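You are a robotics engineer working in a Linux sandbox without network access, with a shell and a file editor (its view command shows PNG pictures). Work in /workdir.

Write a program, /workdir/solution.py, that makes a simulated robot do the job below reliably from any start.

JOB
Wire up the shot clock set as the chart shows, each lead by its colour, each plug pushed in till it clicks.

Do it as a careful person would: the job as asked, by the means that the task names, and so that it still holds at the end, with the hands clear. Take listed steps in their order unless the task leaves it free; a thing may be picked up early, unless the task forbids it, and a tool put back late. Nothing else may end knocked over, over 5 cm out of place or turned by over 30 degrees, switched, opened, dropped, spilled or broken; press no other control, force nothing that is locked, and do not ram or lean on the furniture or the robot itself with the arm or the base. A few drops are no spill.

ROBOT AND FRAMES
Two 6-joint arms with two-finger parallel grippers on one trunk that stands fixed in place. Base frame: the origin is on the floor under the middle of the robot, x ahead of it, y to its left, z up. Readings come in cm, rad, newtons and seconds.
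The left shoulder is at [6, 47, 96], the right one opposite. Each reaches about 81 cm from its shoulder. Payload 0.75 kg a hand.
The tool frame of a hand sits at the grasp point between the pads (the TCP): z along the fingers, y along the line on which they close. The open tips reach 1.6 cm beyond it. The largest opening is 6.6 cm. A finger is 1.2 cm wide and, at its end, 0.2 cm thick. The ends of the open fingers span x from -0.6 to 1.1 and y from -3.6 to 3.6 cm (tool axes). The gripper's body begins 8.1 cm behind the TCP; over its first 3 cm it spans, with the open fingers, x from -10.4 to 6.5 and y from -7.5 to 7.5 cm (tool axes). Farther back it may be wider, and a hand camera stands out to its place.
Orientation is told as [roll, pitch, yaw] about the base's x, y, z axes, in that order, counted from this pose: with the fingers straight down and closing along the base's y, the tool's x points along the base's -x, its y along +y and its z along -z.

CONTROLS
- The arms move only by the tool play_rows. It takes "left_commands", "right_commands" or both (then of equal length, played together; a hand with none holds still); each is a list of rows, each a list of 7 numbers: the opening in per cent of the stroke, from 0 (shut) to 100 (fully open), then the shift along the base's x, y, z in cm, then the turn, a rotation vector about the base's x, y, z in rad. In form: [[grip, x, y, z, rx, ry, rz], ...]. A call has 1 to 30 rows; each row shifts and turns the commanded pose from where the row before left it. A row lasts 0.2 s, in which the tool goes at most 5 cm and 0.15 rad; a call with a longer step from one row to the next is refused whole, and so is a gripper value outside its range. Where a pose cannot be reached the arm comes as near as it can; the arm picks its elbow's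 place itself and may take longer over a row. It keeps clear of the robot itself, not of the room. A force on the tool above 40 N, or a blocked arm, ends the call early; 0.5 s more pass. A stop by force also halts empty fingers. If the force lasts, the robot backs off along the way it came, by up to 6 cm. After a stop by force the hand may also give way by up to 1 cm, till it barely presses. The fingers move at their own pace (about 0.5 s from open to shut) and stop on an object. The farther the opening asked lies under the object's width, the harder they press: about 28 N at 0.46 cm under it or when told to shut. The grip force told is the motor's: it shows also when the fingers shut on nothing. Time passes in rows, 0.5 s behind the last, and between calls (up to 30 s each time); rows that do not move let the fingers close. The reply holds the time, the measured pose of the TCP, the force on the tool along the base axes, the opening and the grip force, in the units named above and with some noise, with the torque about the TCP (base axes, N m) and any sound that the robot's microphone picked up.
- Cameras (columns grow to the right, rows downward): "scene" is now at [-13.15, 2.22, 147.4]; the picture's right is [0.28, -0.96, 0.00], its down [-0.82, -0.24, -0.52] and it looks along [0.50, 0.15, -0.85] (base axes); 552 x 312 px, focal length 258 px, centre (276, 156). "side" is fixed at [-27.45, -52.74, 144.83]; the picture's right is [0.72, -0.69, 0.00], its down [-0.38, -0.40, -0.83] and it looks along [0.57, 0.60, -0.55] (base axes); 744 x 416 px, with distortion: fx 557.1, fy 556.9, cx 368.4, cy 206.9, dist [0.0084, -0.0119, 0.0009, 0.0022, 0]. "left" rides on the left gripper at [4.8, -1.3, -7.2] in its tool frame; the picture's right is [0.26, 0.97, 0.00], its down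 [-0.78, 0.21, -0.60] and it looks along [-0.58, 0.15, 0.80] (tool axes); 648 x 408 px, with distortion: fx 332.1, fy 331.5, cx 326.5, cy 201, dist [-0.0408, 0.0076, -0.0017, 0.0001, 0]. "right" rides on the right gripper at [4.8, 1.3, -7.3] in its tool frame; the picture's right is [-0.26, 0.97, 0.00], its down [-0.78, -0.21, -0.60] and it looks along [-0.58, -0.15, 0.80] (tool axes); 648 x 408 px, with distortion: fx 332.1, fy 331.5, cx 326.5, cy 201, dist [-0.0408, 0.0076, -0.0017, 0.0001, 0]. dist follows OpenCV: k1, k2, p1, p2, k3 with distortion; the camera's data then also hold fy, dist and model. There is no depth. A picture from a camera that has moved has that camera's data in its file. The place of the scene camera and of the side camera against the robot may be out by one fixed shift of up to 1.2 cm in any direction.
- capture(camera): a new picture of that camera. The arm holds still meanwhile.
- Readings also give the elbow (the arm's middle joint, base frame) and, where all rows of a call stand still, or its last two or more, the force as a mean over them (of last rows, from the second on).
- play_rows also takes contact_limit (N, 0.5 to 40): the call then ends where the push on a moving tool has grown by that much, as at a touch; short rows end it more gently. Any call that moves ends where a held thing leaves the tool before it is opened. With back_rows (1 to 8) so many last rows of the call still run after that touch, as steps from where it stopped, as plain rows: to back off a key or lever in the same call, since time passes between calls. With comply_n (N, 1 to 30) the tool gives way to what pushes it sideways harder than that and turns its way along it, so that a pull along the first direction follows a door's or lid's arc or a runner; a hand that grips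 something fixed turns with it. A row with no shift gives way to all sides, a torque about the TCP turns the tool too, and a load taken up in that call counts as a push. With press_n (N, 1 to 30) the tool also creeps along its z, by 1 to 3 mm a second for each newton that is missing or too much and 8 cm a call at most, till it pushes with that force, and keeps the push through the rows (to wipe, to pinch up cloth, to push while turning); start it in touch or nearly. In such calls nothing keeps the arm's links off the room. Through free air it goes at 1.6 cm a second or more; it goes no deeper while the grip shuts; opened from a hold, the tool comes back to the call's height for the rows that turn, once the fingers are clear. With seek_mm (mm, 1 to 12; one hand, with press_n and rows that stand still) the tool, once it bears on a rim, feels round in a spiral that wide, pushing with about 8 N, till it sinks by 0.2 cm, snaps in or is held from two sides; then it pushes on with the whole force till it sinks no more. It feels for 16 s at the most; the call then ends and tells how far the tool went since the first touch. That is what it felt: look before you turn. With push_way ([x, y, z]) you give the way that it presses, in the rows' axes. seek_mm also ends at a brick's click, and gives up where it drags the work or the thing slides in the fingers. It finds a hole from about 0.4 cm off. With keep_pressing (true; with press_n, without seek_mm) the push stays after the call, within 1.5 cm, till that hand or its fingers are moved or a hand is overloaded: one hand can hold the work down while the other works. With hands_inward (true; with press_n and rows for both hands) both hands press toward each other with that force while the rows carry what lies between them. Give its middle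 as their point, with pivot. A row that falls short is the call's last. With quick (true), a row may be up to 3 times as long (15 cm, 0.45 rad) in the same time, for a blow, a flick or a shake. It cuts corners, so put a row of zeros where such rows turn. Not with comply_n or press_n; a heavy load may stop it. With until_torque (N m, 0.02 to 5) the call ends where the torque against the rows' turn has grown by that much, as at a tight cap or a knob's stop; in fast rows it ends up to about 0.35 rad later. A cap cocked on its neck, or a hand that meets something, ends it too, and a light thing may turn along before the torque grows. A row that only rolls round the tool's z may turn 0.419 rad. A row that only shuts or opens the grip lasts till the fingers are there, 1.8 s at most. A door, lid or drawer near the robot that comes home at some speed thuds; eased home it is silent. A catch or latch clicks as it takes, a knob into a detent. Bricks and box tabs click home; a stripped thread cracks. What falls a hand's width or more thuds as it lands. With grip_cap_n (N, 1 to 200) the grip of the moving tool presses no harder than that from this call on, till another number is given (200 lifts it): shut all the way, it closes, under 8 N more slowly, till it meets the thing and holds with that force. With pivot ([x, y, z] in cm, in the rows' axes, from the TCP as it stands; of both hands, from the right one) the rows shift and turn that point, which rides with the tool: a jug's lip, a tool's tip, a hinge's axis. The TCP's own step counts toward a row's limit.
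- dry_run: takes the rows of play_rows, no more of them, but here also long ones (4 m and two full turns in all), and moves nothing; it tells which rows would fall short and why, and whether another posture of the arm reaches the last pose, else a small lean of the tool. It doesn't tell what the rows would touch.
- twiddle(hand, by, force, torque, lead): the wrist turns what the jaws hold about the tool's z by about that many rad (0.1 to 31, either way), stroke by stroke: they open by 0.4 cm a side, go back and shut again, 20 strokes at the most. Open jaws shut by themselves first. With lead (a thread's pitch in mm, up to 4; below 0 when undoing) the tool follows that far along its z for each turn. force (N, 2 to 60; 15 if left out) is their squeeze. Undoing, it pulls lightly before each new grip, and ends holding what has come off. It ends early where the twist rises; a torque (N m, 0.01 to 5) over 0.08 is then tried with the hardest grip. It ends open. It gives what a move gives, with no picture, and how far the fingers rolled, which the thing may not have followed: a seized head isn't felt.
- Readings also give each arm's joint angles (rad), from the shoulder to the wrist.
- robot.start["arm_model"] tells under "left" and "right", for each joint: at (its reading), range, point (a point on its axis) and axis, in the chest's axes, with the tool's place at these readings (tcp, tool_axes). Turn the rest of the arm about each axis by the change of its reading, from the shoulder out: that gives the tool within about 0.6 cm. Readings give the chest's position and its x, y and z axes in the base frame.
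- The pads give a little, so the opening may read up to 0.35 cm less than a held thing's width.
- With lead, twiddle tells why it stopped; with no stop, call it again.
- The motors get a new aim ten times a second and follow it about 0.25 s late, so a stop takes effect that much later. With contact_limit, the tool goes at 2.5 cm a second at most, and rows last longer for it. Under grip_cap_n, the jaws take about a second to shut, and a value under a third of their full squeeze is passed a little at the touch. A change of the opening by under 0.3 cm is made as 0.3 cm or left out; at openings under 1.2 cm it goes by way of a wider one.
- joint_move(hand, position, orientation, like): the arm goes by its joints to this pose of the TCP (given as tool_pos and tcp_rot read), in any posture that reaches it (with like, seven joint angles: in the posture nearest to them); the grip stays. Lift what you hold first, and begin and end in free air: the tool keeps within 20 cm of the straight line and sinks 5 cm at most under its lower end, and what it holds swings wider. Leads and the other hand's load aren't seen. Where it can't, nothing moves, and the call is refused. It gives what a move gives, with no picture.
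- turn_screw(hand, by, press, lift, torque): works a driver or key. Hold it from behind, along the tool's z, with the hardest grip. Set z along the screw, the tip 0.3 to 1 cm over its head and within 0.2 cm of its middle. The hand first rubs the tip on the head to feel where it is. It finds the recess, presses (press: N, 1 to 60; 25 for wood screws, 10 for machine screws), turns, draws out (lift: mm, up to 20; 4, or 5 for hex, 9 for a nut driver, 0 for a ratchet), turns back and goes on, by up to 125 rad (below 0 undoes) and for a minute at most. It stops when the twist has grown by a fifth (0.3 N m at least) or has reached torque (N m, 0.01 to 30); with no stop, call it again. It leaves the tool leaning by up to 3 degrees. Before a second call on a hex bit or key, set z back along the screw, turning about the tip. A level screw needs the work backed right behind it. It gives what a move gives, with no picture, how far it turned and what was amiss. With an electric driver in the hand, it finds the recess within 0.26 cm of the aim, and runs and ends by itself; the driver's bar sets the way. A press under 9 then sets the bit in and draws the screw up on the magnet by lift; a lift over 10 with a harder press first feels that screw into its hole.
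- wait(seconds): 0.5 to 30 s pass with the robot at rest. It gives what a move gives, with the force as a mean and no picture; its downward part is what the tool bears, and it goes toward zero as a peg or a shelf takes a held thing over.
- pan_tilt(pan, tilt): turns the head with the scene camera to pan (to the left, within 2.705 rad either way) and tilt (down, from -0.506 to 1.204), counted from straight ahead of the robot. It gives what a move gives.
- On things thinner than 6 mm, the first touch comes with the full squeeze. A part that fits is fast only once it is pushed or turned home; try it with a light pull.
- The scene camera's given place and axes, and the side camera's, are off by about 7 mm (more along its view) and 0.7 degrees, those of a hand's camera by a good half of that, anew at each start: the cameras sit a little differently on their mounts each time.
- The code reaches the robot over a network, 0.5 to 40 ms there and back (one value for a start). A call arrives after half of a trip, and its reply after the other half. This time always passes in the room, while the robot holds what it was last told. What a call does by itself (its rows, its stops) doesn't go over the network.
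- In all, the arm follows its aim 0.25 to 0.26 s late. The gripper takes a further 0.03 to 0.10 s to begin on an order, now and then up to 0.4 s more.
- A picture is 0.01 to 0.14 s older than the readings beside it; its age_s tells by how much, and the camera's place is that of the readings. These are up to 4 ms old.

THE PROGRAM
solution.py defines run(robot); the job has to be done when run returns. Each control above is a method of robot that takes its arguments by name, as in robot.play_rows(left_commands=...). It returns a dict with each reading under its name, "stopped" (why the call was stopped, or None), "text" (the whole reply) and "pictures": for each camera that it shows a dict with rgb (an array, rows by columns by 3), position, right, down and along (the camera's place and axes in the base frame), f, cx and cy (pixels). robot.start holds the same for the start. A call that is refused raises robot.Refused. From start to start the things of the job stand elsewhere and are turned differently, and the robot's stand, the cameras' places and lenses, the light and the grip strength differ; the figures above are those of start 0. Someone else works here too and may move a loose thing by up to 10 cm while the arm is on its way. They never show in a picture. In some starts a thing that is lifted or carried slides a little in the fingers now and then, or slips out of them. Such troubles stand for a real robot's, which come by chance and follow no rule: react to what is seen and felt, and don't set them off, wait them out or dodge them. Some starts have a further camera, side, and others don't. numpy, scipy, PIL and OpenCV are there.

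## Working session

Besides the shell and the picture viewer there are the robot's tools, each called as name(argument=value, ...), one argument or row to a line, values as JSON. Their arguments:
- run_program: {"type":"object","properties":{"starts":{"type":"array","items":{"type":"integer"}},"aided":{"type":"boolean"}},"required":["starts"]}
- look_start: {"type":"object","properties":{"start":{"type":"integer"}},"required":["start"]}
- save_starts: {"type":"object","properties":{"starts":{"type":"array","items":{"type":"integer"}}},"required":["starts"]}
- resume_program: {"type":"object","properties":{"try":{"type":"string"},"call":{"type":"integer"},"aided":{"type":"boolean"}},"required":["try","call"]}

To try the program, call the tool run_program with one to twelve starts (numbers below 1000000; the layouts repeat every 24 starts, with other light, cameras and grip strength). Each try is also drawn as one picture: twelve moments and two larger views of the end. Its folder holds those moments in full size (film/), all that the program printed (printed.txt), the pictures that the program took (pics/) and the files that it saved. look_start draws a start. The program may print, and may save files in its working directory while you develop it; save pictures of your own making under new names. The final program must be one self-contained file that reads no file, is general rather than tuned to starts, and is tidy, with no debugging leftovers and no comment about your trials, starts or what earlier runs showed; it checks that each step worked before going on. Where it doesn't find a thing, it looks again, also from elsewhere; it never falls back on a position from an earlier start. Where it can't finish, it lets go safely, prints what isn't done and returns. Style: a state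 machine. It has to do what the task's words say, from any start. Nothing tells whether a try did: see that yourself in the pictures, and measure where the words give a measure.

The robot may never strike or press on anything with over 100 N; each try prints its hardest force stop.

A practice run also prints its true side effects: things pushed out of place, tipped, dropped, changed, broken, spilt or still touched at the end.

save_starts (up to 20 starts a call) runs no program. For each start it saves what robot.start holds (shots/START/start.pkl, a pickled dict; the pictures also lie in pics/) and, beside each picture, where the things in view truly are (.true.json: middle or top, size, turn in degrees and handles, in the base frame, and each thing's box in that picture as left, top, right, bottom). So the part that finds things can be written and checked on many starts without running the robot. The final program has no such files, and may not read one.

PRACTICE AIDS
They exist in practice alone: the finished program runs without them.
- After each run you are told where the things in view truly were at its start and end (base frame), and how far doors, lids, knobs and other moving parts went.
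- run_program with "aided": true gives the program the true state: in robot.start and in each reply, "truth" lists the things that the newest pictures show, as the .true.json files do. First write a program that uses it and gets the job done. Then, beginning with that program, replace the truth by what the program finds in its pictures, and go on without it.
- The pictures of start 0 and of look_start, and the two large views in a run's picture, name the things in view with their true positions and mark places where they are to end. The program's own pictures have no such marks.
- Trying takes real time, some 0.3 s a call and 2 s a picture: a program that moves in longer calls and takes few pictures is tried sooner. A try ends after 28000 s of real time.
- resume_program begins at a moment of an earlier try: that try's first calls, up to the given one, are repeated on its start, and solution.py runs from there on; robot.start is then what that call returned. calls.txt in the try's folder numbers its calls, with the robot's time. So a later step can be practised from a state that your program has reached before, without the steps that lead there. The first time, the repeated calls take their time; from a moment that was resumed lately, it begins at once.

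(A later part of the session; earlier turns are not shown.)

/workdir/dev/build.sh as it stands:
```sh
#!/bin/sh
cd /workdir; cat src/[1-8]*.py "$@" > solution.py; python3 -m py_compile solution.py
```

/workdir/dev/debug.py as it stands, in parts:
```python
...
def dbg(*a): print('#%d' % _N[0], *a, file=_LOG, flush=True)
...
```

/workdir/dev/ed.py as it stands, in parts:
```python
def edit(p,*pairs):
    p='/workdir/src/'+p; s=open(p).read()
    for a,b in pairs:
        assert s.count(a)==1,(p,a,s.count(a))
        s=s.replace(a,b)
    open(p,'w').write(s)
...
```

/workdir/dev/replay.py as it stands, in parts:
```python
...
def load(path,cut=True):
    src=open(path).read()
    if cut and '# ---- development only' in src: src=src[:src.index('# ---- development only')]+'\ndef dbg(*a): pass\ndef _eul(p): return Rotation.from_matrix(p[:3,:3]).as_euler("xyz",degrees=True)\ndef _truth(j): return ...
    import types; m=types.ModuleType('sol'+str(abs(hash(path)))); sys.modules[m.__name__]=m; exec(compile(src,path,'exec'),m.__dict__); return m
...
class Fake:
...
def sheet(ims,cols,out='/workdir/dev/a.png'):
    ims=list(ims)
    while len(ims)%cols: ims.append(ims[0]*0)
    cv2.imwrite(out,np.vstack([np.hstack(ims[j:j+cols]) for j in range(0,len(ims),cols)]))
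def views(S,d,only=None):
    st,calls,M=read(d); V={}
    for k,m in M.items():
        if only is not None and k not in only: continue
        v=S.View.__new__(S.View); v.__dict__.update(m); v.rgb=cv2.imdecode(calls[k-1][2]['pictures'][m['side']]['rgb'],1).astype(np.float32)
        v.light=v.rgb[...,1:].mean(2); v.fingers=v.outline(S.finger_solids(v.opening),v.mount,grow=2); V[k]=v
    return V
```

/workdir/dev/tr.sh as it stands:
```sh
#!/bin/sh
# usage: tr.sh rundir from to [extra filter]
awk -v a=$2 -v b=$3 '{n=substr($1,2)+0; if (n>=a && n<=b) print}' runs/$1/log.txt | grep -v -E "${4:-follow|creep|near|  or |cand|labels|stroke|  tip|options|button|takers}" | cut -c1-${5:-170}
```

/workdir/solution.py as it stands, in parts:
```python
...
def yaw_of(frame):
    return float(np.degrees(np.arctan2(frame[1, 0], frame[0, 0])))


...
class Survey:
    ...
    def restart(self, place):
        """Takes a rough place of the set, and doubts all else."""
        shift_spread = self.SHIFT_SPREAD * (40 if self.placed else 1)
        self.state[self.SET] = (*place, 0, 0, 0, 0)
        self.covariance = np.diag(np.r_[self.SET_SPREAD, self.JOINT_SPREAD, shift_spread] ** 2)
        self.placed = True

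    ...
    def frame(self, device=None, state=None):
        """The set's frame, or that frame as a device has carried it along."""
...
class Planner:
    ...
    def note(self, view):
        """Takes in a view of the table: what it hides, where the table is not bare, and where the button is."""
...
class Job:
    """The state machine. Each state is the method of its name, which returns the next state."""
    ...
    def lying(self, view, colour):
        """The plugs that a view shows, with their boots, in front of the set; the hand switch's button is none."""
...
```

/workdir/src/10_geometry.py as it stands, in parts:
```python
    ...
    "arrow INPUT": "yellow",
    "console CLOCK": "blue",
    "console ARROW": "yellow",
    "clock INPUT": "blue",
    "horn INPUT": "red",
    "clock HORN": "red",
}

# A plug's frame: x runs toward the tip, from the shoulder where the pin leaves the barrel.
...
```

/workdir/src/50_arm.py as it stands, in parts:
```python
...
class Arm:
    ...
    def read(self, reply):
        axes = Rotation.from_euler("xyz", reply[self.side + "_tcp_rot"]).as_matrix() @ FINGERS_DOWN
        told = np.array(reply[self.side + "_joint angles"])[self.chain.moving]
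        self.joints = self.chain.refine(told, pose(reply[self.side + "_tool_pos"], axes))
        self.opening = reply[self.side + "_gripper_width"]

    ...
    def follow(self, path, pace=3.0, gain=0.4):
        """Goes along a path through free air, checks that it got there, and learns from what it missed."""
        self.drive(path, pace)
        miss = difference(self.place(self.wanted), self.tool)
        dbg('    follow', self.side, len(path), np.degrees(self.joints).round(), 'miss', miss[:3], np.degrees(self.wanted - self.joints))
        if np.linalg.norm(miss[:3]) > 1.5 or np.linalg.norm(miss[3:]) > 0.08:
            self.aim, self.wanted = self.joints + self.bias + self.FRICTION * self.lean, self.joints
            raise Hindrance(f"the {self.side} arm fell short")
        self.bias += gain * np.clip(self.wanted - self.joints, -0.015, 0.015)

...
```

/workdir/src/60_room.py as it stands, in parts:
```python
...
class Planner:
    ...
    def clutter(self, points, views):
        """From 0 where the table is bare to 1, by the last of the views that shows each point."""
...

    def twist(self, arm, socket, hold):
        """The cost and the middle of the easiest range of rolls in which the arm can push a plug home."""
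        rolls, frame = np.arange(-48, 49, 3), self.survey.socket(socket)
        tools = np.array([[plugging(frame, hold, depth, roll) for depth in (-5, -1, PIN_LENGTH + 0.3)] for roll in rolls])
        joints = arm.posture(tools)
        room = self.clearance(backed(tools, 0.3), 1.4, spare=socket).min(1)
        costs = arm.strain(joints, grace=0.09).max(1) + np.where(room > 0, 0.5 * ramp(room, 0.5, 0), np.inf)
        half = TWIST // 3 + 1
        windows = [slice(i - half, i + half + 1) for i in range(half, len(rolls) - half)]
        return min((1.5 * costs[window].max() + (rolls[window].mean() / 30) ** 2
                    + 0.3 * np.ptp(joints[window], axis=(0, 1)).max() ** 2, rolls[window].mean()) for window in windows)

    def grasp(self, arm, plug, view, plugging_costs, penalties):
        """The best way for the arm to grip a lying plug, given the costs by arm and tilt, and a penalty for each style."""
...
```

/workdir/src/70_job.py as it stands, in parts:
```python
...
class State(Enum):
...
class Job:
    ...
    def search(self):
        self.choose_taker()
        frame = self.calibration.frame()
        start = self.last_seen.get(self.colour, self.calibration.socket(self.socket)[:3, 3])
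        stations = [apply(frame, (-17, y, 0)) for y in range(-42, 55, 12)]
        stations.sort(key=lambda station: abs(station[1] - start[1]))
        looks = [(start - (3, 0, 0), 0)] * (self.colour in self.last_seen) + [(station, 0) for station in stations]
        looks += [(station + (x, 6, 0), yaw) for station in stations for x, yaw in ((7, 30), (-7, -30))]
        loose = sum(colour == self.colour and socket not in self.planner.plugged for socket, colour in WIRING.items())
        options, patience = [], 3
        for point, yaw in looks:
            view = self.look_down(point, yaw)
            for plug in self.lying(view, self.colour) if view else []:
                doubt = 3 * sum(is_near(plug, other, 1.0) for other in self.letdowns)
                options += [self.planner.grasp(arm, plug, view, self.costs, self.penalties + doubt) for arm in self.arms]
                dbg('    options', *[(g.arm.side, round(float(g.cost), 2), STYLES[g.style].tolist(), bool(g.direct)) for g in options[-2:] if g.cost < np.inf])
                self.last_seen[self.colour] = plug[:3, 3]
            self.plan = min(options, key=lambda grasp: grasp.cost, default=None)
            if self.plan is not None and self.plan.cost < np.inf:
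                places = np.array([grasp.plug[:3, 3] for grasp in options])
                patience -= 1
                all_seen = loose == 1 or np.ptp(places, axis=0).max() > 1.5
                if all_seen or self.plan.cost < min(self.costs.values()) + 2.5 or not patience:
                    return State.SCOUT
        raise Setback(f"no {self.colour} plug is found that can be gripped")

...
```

View /workdir/dev/a.png

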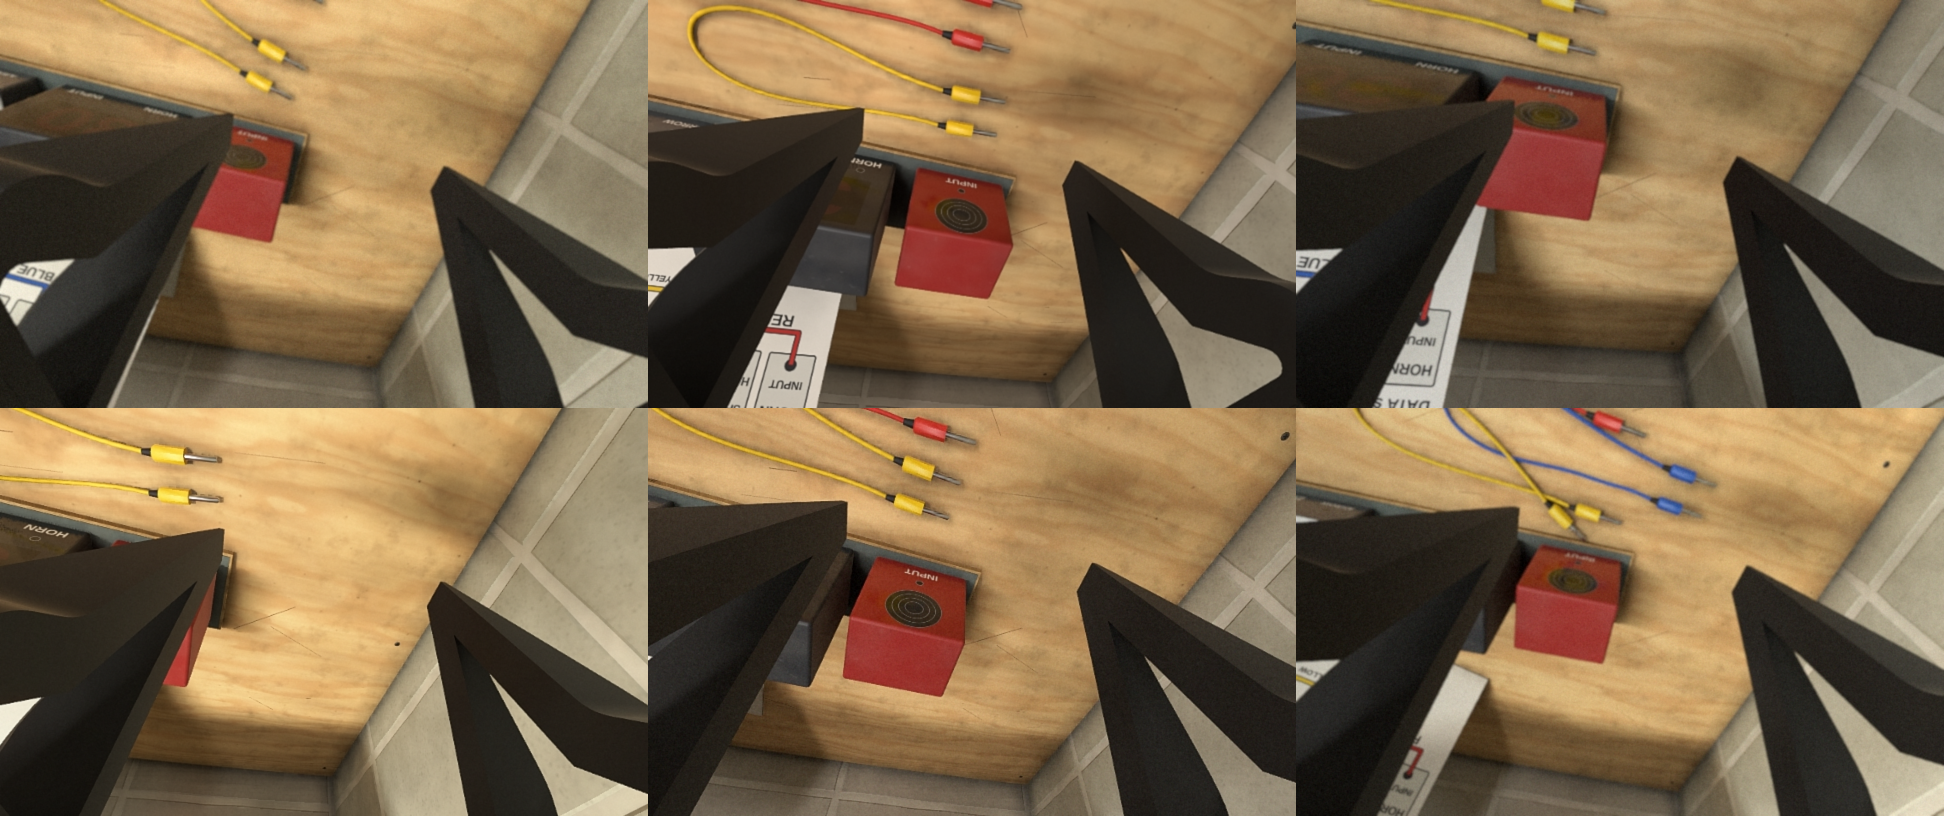

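```bash
cd /workdir && python3 -c "
import cv2,numpy as np
ims=[]
for k in (4,19,21,16,10,0):
    im=cv2.imread('shots/%d/pics/000_scene.png'%k); ims.append(cv2.resize(im[60:312,60:460],None,fx=1.6,fy=1.6,interpolation=cv2.INTER_CUBIC))
cv2.imwrite('dev/a.png',np.vstack([np.hstack(ims[:3]),np.hstack(ims[3:])]))
"
```

```text
(no output)
```

View /workdir/dev/a.png

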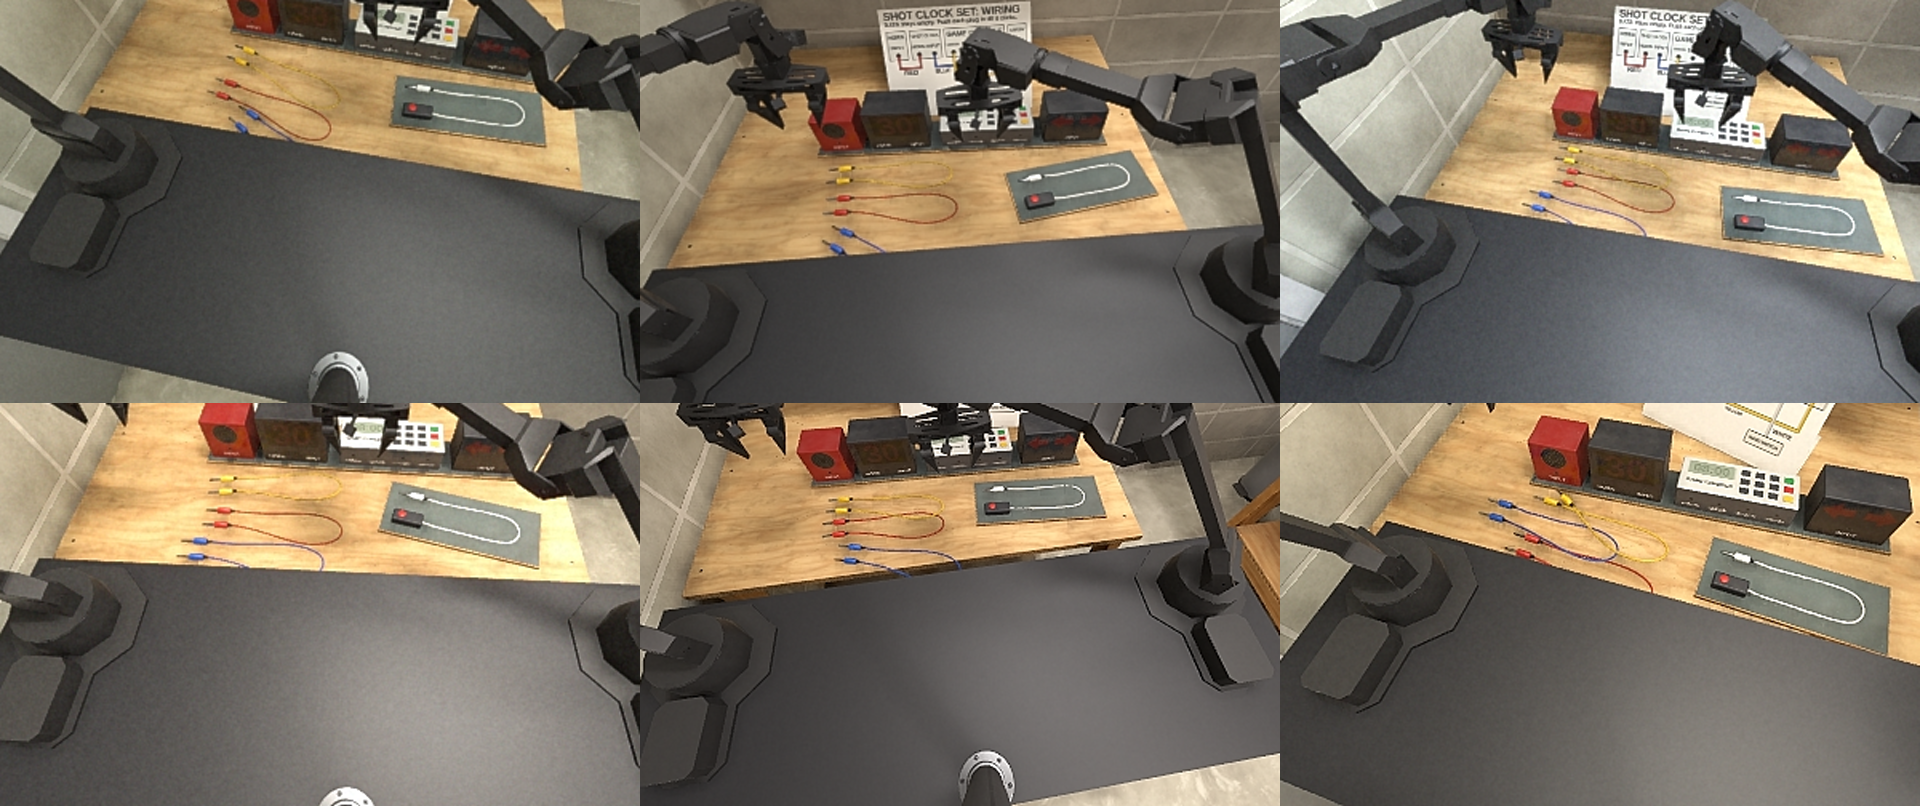

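```bash
cd /workdir && cat dev/ed.py; ls runs | tail -20; for d in runs/028_start*; do echo $d; grep -n -A14 "SEARCH console CLOCK" $d/log.txt | grep -E "options|SEARCH|SCOUT" | head -4 | cut -c1-200; done
```

```text
def edit(p,*pairs):
    p='/workdir/src/'+p; s=open(p).read()
    for a,b in pairs:
        assert s.count(a)==1,(p,a,s.count(a))
        s=s.replace(a,b)
    open(p,'w').write(s)
def swap(p,start,end,new):
    p='/workdir/src/'+p; s=open(p).read(); assert s.count(start)==1,(start,s.count(start)); a=s.index(start); b=s.index(end,a+1)
    open(p,'w').write(s[:a]+new+s[b:])
027_start48
027_start51
027_start52
027_start55
027_start56
027_start57
027_start58
027_start59
027_start60
027_start61
027_start62
027_start63
028_start75
028_start77
028_start80
028_start82
028_start85
028_start87
028_start88
028_start93
runs/028_start75
335:#181 SEARCH console CLOCK right
340-#184     options ('left', 6.82, [40.0, 0.0, -12.0, -2.3, 3.0], True)
343-#186     options ('left', 6.68, [40.0, 0.0, -12.0, -2.3, 3.0], True)
346-#188     options ('left', 5.55, [40.0, 0.0, -12.0, -2.3, 3.0], True)
runs/028_start77
369:#177 SEARCH console CLOCK right
374-#180     options ('left', 5.84, [0.0, 0.0, 0.0, -1.9, 3.0], False)
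377-#184 SCOUT console CLOCK left
412:#206 SEARCH console CLOCK left
runs/028_start80
337:#162 SEARCH console CLOCK right
343-#165     options ('left', 5.21, [0.0, 0.0, 0.0, -1.9, 3.0], False)
344-#165     options ('left', 6.51, [15.0, 0.0, 0.0, -1.1, 2.3], False)
345-#165 SCOUT console CLOCK left
runs/028_start82
297:#161 SEARCH console CLOCK right
303-#164     options ('left', 5.28, [30.0, 0.0, 0.0, -1.9, 3.0], False)
304-#164     options ('left', 5.01, [30.0, 0.0, 0.0, -1.9, 3.0], False)
305-#164 SCOUT console CLOCK left
runs/028_start85
313:#163 SEARCH console CLOCK right
319-#166     options ('left', 5.29, [15.0, 0.0, 0.0, -1.9, 3.0], False)
320-#166     options ('left', 5.91, [15.0, 12.0, 0.0, -1.9, 3.0], False)
321-#166 SCOUT console CLOCK left
runs/028_start87
289:#156 SEARCH console CLOCK right
295-#159     options ('left', 5.06, [15.0, 0.0, 0.0, -1.9, 3.0], False)
296-#159     options ('left', 5.65, [15.0, 0.0, 0.0, -1.9, 3.0], False)
297-#159 SCOUT console CLOCK left
runs/028_start88
364:#192 SEARCH console CLOCK right
370-#195     options ('left', 5.58, [30.0, 12.0, 0.0, -1.9, 3.0], False)
371-#195     options ('left', 4.9, [30.0, 0.0, 0.0, -1.9, 3.0], False)
372-#195 SCOUT console CLOCK left
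runs/028_start93
291:#161 SEARCH console CLOCK right
297-#164     options ('left', 4.7, [15.0, 0.0, 0.0, -1.9, 3.0], False)
298-#164     options ('left', 5.22, [15.0, 12.0, 0.0, -1.9, 3.0], False)
299-#164 SCOUT console CLOCK left
```

```bash
cd /workdir && rm -rf old/src_v4 && cp -r src old/src_v4 && cat > dev/e1.py <<'EOF'
import sys; sys.path.insert(0,'/workdir/dev')
from ed import *
edit('10_geometry.py',('''    "console CLOCK": "blue",
    "console ARROW": "yellow",
    "clock INPUT": "blue",
    "horn INPUT": "red",
    "clock HORN": "red",
''','''    "console ARROW": "yellow",
    "clock INPUT": "blue",
    "console CLOCK": "blue",
    "clock HORN": "red",
    "horn INPUT": "red",
'''))
edit('60_room.py',('''    def twist(self, arm, socket, hold):''','''    def delay(self, plug, others):
        """What it costs to take this plug of a lead first: its cable would then cross a plug that lies beyond it.

        A plug at the table's edge is to go first all the same, before the lead pulls it over.
        """
        offsets = np.array(others)[:, :3, 3] - plug[:3, 3]
        strip = plug[:3, 3] + np.array([list(product(np.arange(-8, -4.9, 0.5), np.arange(-8, 8.1, 0.5), [-0.7]))])
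        at_edge = np.median(self.clutter(strip, self.overviews)) > 0.4
        dbg('      delay', plug[:3, 3], round(float(np.median(self.clutter(strip, self.overviews))), 2))
        return 2.0 * np.any((offsets[:, 0] > 1.5) & (np.linalg.norm(offsets, axis=1) < 8)) - 6.0 * at_edge

    def twist(self, arm, socket, hold):'''))
edit('70_job.py',('''            self.plan = min(options, key=lambda grasp: grasp.cost, default=None)
            if self.plan is not None and self.plan.cost < np.inf:
                places = np.array([grasp.plug[:3, 3] for grasp in options])
                patience -= 1
                all_seen = loose == 1 or np.ptp(places, axis=0).max() > 1.5
                if all_seen or self.plan.cost < min(self.costs.values()) + 2.5 or not patience:
                    return State.SCOUT
        raise''','''            plugs = np.array([grasp.plug for grasp in options])
            if any(grasp.cost < np.inf for grasp in options):
                patience -= 1
                if loose == 1 or np.ptp(plugs[:, :3, 3], axis=0).max() > 1.5 or not patience:
                    self.plan = min(options, key=lambda grasp: grasp.cost + (loose > 1) * self.planner.delay(grasp.plug, plugs))
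                    return State.SCOUT
        self.tries[self.socket] += 2
        raise'''))
edit('60_room.py',("offsets = np.array(others)[:, :3, 3]","offsets = others[:, :3, 3]"))
EOF
python3 dev/e1.py && sh dev/build.sh dev/debug.py && cat dev/r3.py | head -40; sh dev/tr.sh 028_start77 255 275 'near|  or |cand' 220; sh dev/tr.sh 028_start82 495 505 'near|  or |cand' 220;  sh dev/tr.sh 028_start75 350 372 'near|  or |cand' 220
```

```text
import sys,time; sys.path.insert(0,'dev')
from replay import *
S=load('solution.py'); ims=[]
for d,k,c,p,yaw,sock in (('026_start29',31,'white',(45.97,-10.21,74.78),81,'console SWITCH'),('026_start30',148,'white',(33.25,1.33,73.95),63,'console SWITCH'),('026_start29',175,'blue',(39.04,33.22,73.92),88,'console CLOCK'),('026_start29',219,'blue',(31.3,3.3,73.95),46,'console CLOCK'),('026_start30',703,'white',(37.3,-1,73.8),46,'console SWITCH'),('026_start30',1171,'yellow',(32.9,-3.7,73.8),-1,'arrow INPUT')):
    d='runs/'+d; R=Fake(d); m=read(d)[2][k]; v=S.View.__new__(S.View); v.__dict__.update(m); v.rgb=cv2.imdecode(R.calls[k-1][2]['pictures'][m['side']]['rgb'],1).astype(np.float32); v.light=v.rgb[...,1:].mean(2); v.fingers=v.outline(S.finger_solids(v.opening),v.mount,grow=2)
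    J=S.Job(R); J.calibration.restart(v.frame[:2,3]); J.calibration.state[5]=np.radians(S.yaw_of(v.frame)); J.socket=sock; J.arm=J.arms[v.side=='right']; J.arm.look=lambda:v; J.choose_taker()
    J.plan=S.Grasp(0,J.arm,None,0,True); t=time.time()
    try: si,plug=J.sight_plug(S.pose(p,S.heading(yaw)))
    except S.Setback as e: print(k,e); continue
    t1=time.time(); g=J.planner.grasp(J.arm,plug,v,J.costs,0.0); print(k,plug[:3,3],round(S.yaw_of(plug)),round(g.cost,2),S.STYLES[g.style],g.direct,round(t1-t,2),round(time.time()-t1,2))
    im=v.rgb[...,::-1].astype(np.uint8).copy(); w=S.STYLES[g.style,4]
    for sd in(-1,1): q=v.project(S.apply(g.tool,[(-.2,sd*w/2,1.6),(.8,sd*w/2,1.6)])).round().astype(int); cv2.line(im,tuple(q[0]),tuple(q[1]),(0,255,0),2)
    x,y=v.project(S.apply(plug,(-1.5,0,0))); ims.append(cv2.resize(cv2.getRectSubPix(im,(160,140),(float(x),float(y)))[::-1,::-1],None,fx=2,fy=2))
sheet(ims,3)
#255     stroke 7.4 (12, -12, 12)
#255       tip [ 2.55  0.07 -0.07] blue p[53.4, -9.9, 77.6]/90 game c[59.3, -6.8, 77.3]/-89.0
#255       tip [ 2.55  0.07 -0.07] blue p[53.4, -9.9, 77.6]/90 game c[59.3, -6.8, 77.3]/-89.0
#256     stroke 7.0 (12, -12, 12)
#256       tip [ 2.73  0.03 -0.05] blue p[53.5, -9.9, 77.6]/90 game c[59.3, -6.8, 77.3]/-89.0
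#256       tip [ 2.73  0.03 -0.05] blue p[53.5, -9.9, 77.6]/90 game c[59.3, -6.8, 77.3]/-89.0
#257     stroke 7.2 (12, -12, 12)
#257       tip [ 2.96  0.03 -0.04] blue p[53.8, -9.9, 77.6]/90 game c[59.3, -6.8, 77.3]/-89.0
#257       tip [ 2.96  0.03 -0.04] blue p[53.8, -9.9, 77.6]/90 game c[59.3, -6.8, 77.3]/-89.0
#258     stroke 6.8 (12, -12, 12)
#258       tip [ 3.16  0.06 -0.08] blue p[54.0, -9.9, 77.6]/90 game c[59.3, -6.8, 77.3]/-89.0
#258       tip [ 3.16  0.06 -0.08] blue p[54.0, -9.9, 77.6]/90 game c[59.3, -6.8, 77.3]/-89.0
#259 HEARD snap
#259     stroke 6.8 (12, -12, 12)
#259       tip [ 3.35  0.02 -0.05] blue p[54.1, -9.9, 77.6]/90 game c[59.3, -6.8, 77.3]/-89.0
#259       tip [ 3.35  0.02 -0.05] blue p[54.1, -9.9, 77.6]/90 game c[59.3, -6.8, 77.3]/-89.0
#260     stroke 6.0 (12, -12, 0)
#260       tip [ 3.37  0.03 -0.03] blue p[54.2, -9.9, 77.6]/90 game c[59.4, -6.8, 77.3]/-89.0
#260 RELEASE console CLOCK right
#263     follow right 4 [ 46.  43.  72. -25.  49.  59.] miss [ 0.16 -0.02  0.46] [-0.08 -0.55  0.26 -0.3  -0.34  0.47]
#265     labels {'console ARROW': 6, 'console DATA': 5, 'console CLOCK': 3, 'console SWITCH': 3, 'arrow INPUT': 2} [54.21 -0.27  0.23] [ 0.01 -0.15  1.07] [-0.4 -0.3  0.1  1.8 -0.4 -2.4] [-0.    0.   -0.   -0.    0.37 -0
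#265     depth seen [ 3.08 -0.03  0.07]
#266     follow right 3 [ 47.  39.  75. -24.  51.  59.] miss [0.03 0.08 0.22] [ 0.08  0.05 -0.53  0.    0.6  -0.07]
#266 CHOOSE console CLOCK right
#266 SEARCH console ARROW right
#266     takers {('left', 30): 3.37, ('left', 40): 2.57}
#267     follow right 20 [ -1. -23. 113.   1.  89.  -1.] miss [-0.14 -0.06 -1.73] [ 0.86  0.32  3.   -1.22 -2.66  1.17]
#267 SETBACK the right arm fell short
#267 RECOVER console ARROW right
#268 CHOOSE console ARROW right
#268 SEARCH console ARROW right
#268     takers {('left', 30): 3.37, ('left', 40): 2.57}
#269     follow left 18 [40. 44. 50. 24. 98. 37.] miss [ 0.38 -0.06  0.12] [-0.21  1.12 -2.27  0.12  1.21  0.18]
#270     options ('left', 4.82, [40.0, -12.0, -12.0, -1.9, 3.0], True)
#270 SCOUT console ARROW left
#271     follow left 10 [ 54.  45.  68. -24.  48.  48.] miss [ 0.19 -0.22  0.62] [ 0.03 -0.37 -0.36 -0.18 -0.04 -0.03]
#272     labels {'clock INPUT': 6, 'console ARROW': 6, 'console DATA': 4} [54.26 -0.29  0.24] [ 0.02 -0.14  1.07] [-1.9 -0.3 -0.3  4.6  1.8 -0.1] [-0.    0.    0.   -0.01  0.22  0.03  0.29 -0.05]
#272 GRASP console ARROW left
#273     follow left 17 [ 57.  53.  66. -47.  73. 134.] miss [ 0.08 -0.1   0.15] [-0.14 -0.61  0.62  0.2  -1.02 -0.26]
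#274     replan 5.29 [40.0, -12.0, -12.0, -1.9, 3.0] True
#275     follow left 3 [ 55.  56.  67. -50.  71. 136.] miss [ 0.13 -0.25  0.19] [ 0.02 -0.28  0.01 -0.06 -0.55 -0.1 ]
#495 STOPPED stopped in row 3 (left hand): the force on the tool passed its limit at 44 N (the readings are from after the stop); the commanded pose is now the measured one
#496     follow left 8 [ 41.  43.  64. -12.  63.  45.] miss [-0.34 -0.86 -0.85] [ 0.5   1.55 -1.42  1.26  0.28 -0.45]
#497     labels {'clock HORN': 1, 'clock INPUT': 2, 'console ARROW': 3, 'console DATA': 2} [56.25 -0.68  0.1 ] [-0.07 -0.32 -2.44] [ 1.  -0.2  0.2 -0.9 -1.9  1.9] [ 0.17  0.07  0.25 -0.22  0.65 -0.12  0.2  -0.02]
#497     depth seen [3.12 0.04 0.09]
#498     follow left 5 [43. 49. 54. -0. 57. 45.] miss [-0.31 -0.49 -0.77] [ 0.29  1.06 -0.59  0.86 -0.15 -0.58]
#499     labels {'console ARROW': 2, 'console DATA': 5, 'console CLOCK': 3} [56.27 -0.7   0.11] [-0.06 -0.31 -2.46] [ 1.  -0.1  0.1 -0.9 -1.9  2. ] [ 0.17  0.07  0.25 -0.21  0.69 -0.15  0.2  -0.02]
#499     depth seen [3.01 0.07 0.01]
#500 MEM 223 real 1932 cpu 145 sim 892.9
#500     follow left 22 [ -2. -22. 113.   1.  88.  -1.] miss [-0.62 -0.37 -1.53] [ 1.52 -0.09  2.96 -0.83 -1.4   1.45]
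#501     follow right 19 [ 40.  38.  76. -11.  55.  47.] miss [-0.09 -0.3  -0.11] [ 0.01 -0.    0.19 -0.6   0.5   0.77]
#502     labels {'console CLOCK': 2, 'console SWITCH': 2} [56.28 -0.69  0.11] [-0.07 -0.32 -2.45] [-0.4  0.  -0.3  0.2  0.4 -2.7] [ 0.17  0.07  0.25 -0.21  0.77 -0.14  0.2  -0.02]
#502     depth seen [ 3.05 -0.03  0.  ]
#503     follow right 7 [ 25.  23. 100.  -8.  43.  32.] miss [-0.21 -0.05 -0.12] [ 0.39 -0.34  0.99 -1.34 -0.91  1.8 ]
#504     labels {'arrow INPUT': 3} [56.29 -0.68  0.11] [-0.06 -0.32 -2.44] [-0.4  0.  -0.3  0.1  0.5 -2.7] [ 0.17  0.07  0.25 -0.21  0.75 -0.16  0.24  0.  ]
#504     depth seen [3.09 0.08 0.06]
#504 FINISH arrow INPUT right
#505     follow right 15 [ -1. -22. 114.   1.  88.  -1.] miss [-0.3   0.13 -1.09] [ 0.73 -0.44  2.44 -0.51 -1.94  0.63]
#505 END real 1943 cpu 148 MEM 223
#350     replan 0.87 [30.0, 0.0, 0.0, -1.9, 3.0] True
#351     follow left 3 [ 60.  48.  74. -27.  39.  67.] miss [-0.11 -0.23  0.11] [ 0.19  0.06 -0.35  0.17  0.16 -0.42]
#352     creep left [-0.03  0.15 -0.09] [-0.1  -0.03  0.14  0.35  0.13 -0.24]
#353     plug [43.52 -1.97 73.58] [ -0.43   1.85 -15.75]
#354     creep left [-0.15  0.11 -0.09] [ 0.11 -0.01  0.14  0.02  0.32  0.39]
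#355     creep left [ 0.18 -0.06  0.03] [-0.14  0.19 -0.46  0.19  0.1  -0.3 ]
#356     creep left [ 0.08 -0.01  0.  ] [-0.12  0.06 -0.17  0.27 -0.04 -0.39]
#357     creep left [-0.05 -0.04 -0.04] [ 0.02  0.03  0.02  0.11 -0.12 -0.09]
#358     closed 1.31
#359     follow left 4 [ 62.  43.  77. -27.  42.  67.] miss [-0.12 -0.35  0.73] [ 0.22 -0.78  0.11  0.07 -0.28 -0.21]
#360     hold [2.93 0.05 0.06] [-0.59 -2.55  0.25] 1.31
#360 CARRY clock INPUT left
#360     twist 0.36 12.0
#361     follow left 9 [ 53.  31. 104. -41.  42.  87.] miss [ 0.17  1.37 -0.77] [-1.3   0.65  0.55  0.62  0.42 -1.34]
#361 SETBACK the left arm fell short
#361 RECOVER clock INPUT left
#363     follow left 9 [ 61.  45.  77. -27.  40.  66.] miss [-0.12 -1.    0.45] [ 0.55  0.18 -1.03 -0.23 -0.61  1.04]
#364     follow left 3 [ 59.  52.  70. -27.  39.  65.] miss [-0.14 -0.81  0.12] [ 0.42  0.41 -0.92  0.06 -0.59  0.79]
#366     follow left 4 [ 61.  43.  78. -27.  42.  66.] miss [-0.05 -0.68  0.79] [ 0.34 -0.54 -0.38 -0.15 -0.49  0.33]
#366 CHOOSE clock INPUT left
#366 SEARCH clock INPUT left
#366     takers {('left', 30): 0.36, ('left', 40): 1.02}
#367     follow left 11 [47. 41. 53. 25. 79. 58.] miss [-0.28 -0.69 -0.1 ] [ 0.73  0.39 -0.49 -0.09 -0.75  1.73]
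#368       button [34.52 -9.56 77.2 ]
#369     follow left 4 [45. 45. 48. 32. 94. 43.] miss [ 0.07 -0.34 -0.02] [ 0.04  0.58 -0.93  0.49 -0.03  1.54]
#370     options ('left', 4.07, [30.0, 0.0, 0.0, -1.1, 1.8], True) ('right', 8.56, [30.0, 12.0, 0.0, -1.1, 1.8], False)
#370 SCOUT clock INPUT left
#371     follow left 12 [ 44.  25. 104. -26.  34.  68.] miss [-0.62  0.17  0.13] [ 0.64 -0.89  1.37 -1.18  0.02  1.15]
#372     labels {'horn INPUT': 2, 'clock HORN': 4, 'clock INPUT': 6, 'console DATA': 4} [51.02  6.66 -0.21] [-0.14  0.19  2.91] [ 0.7  0.4  0.2 -3.1  2.4 -1.3] [ 0.    0.    0.02  0.    0.78  0.13  0.11 -0.07]
#372 GRASP clock INPUT left
```

```bash
cd /workdir && python3 - <<'EOF'
import sys; sys.path.insert(0,'/workdir/dev')
from ed import *
edit('50_arm.py',("np.linalg.norm(miss[:3]) > 1.5 or np.linalg.norm(miss[3:]) > 0.08","np.linalg.norm(miss[:3]) > 2.2 or np.linalg.norm(miss[3:]) > 0.1"))
EOF
sh dev/build.sh dev/debug.py && cat > dev/t5.py <<'EOF'
import sys,time,re; sys.path.insert(0,'dev')
from replay import *
S=load('solution.py')
ims=[]
for s in (75,77,80,82,85,87,88,93):
    d='runs/028_start%d'%s; L=open(d+'/log.txt').read().split('\n')
    for sock,col in (('arrow INPUT','yellow'),('console CLOCK','blue'),('horn INPUT','red')):
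        i=[j for j,l in enumerate(L) if 'SEARCH '+sock in l]
        if not i: continue
        k=[int(l.split()[0][1:]) for l in L[i[0]:i[0]+60] if 'options' in l]
        if not k: continue
        k=k[0]; v=views(S,d,[k])[k]; R=Fake(d); J=S.Job(R); J.calibration.restart(v.frame[:2,3]); J.calibration.state[5]=np.radians(S.yaw_of(v.frame))
        J.planner.note(v); J.planner.overviews.append(v); P=np.array(J.lying(v,col))
        out=[]
        for p in P:
            strip=p[:3,3]+np.array([list(S.product(np.arange(-8,-4.9,.5),np.arange(-8,8.1,.5),[-.7]))])
            out.append((p[:2,3].round(1).tolist(),round(float(np.median(J.planner.clutter(strip,[v]))),2),float(J.planner.delay(p,P))))
        print(s,col,k,out)
        if col=='blue': ims.append(v.rgb[::-1,::-1,::-1].astype(np.uint8))
sheet([cv2.resize(i,None,fx=.7,fy=.7) for i in ims],4)
EOF
python3 dev/t5.py
```

```text
75 yellow 81 [([44.5, 38.1], 0.0, 0.0), ([40.3, 37.7], 0.0, 2.0)]
75 blue 184 [([43.1, 41.6], 0.0, 0.0)]
75 red 391 [([29.2, 39.5], 0.0, 2.0), ([33.0, 40.4], 0.0, 0.0)]
77 yellow 93 [([48.9, 32.7], 0.0, 0.0), ([45.0, 32.9], 0.0, 2.0)]
77 blue 180 [([40.6, 21.5], 0.25, 0.0)]
77 red 388 [([38.3, 33.1], 0.0, 0.0), ([34.3, 33.8], 0.0, 2.0)]
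80 yellow 83 [([41.2, 32.7], 0.0, 2.0), ([45.2, 32.7], 0.0, 0.0)]
80 blue 165 [([25.7, 27.9], 0.6, -4.0), ([29.6, 28.6], 0.0, 0.0)]
80 red 420 [([36.6, 36.8], 0.0, 2.0), ([40.5, 36.4], 0.0, 0.0)]
82 yellow 85 [([46.6, 31.3], 0.0, 2.0), ([50.5, 31.0], 0.0, 0.0)]
82 blue 164 [([30.3, 28.2], 0.72, -4.0), ([34.3, 27.2], 0.0, 0.0)]
82 red 363 [([42.4, 31.7], 0.0, 0.0), ([38.3, 31.6], 0.0, 2.0)]
85 yellow 84 [([44.8, 33.0], 0.0, 0.0), ([40.8, 33.8], 0.0, 2.0)]
85 blue 166 [([28.1, 35.2], 0.0, 0.0), ([24.2, 34.5], 0.31, 2.0)]
85 red 367 [([34.6, 27.1], 0.0, 0.0), ([31.7, 28.9], 0.0, 2.0)]
87 yellow 81 [([47.9, 34.9], 0.0, 0.0), ([43.9, 35.0], 0.0, 2.0)]
87 blue 159 [([29.2, 32.7], 0.0, 0.0), ([25.2, 32.2], 0.24, 2.0)]
87 red 396 [([35.0, 29.1], 0.0, 0.0)]
88 yellow 115 [([46.8, 34.4], 0.0, 0.0), ([42.8, 33.8], 0.0, 2.0)]
88 blue 195 [([24.7, 36.8], 0.6, -4.0), ([28.7, 36.8], 0.0, 0.0)]
88 red 759 [([33.2, 33.1], 0.0, 2.0), ([37.3, 33.2], 0.0, 0.0)]
93 yellow 81 [([40.6, 29.8], 0.0, 2.0), ([44.5, 29.7], 0.0, 0.0)]
93 blue 164 [([28.8, 32.7], 0.0, 0.0), ([24.8, 33.2], 0.26, 2.0)]
93 red 580 [([36.8, 27.8], 0.0, 0.0), ([32.8, 27.8], 0.0, 2.0)]
```

View /workdir/dev/a.png

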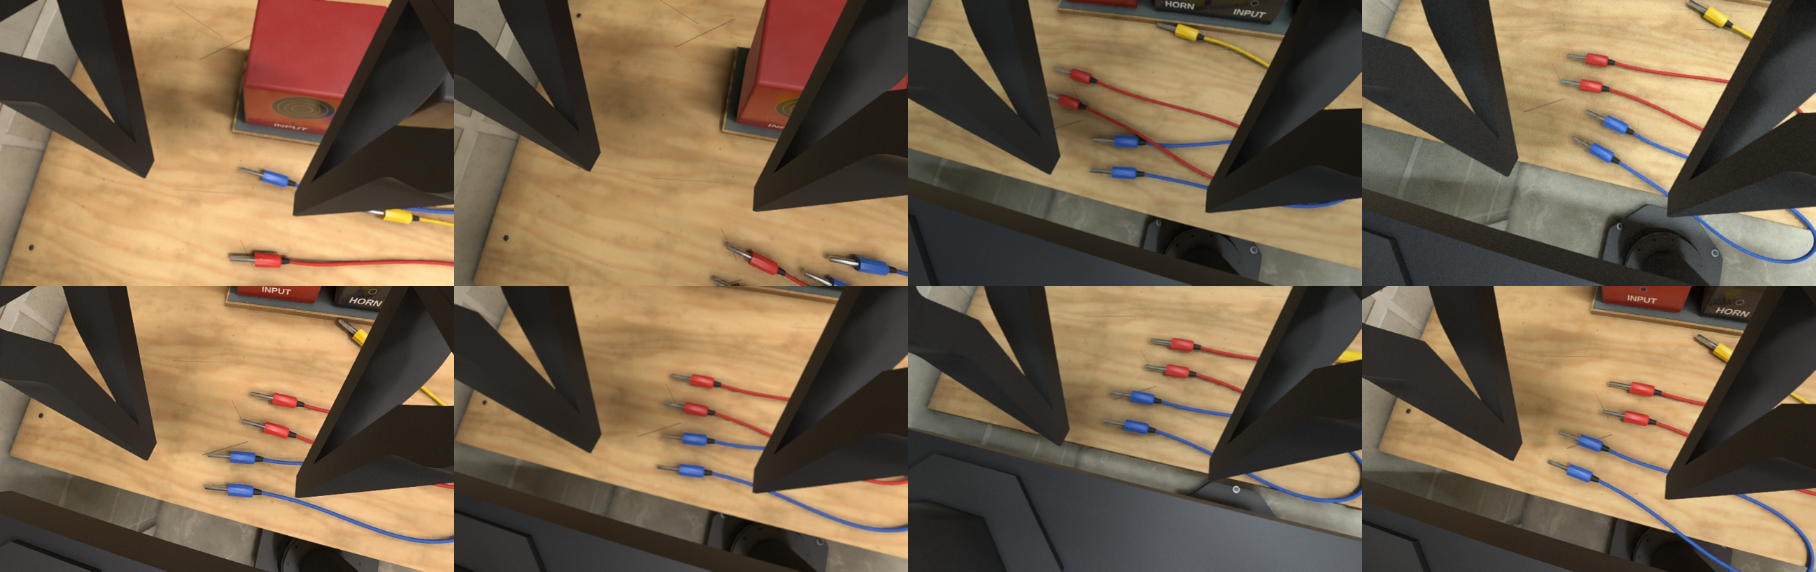

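```bash
cd /workdir && python3 - <<'EOF'
import sys; sys.path.insert(0,'/workdir/dev')
from ed import *
edit('60_room.py',("self.overviews)) > 0.4\n","self.overviews)) > 0.12\n"))
EOF
sh dev/build.sh dev/debug.py; free -m
```

```text
               total        used        free      shared  buff/cache   available
Mem:            3984         361        2927          13         930        3623
Swap:              0           0           0
```

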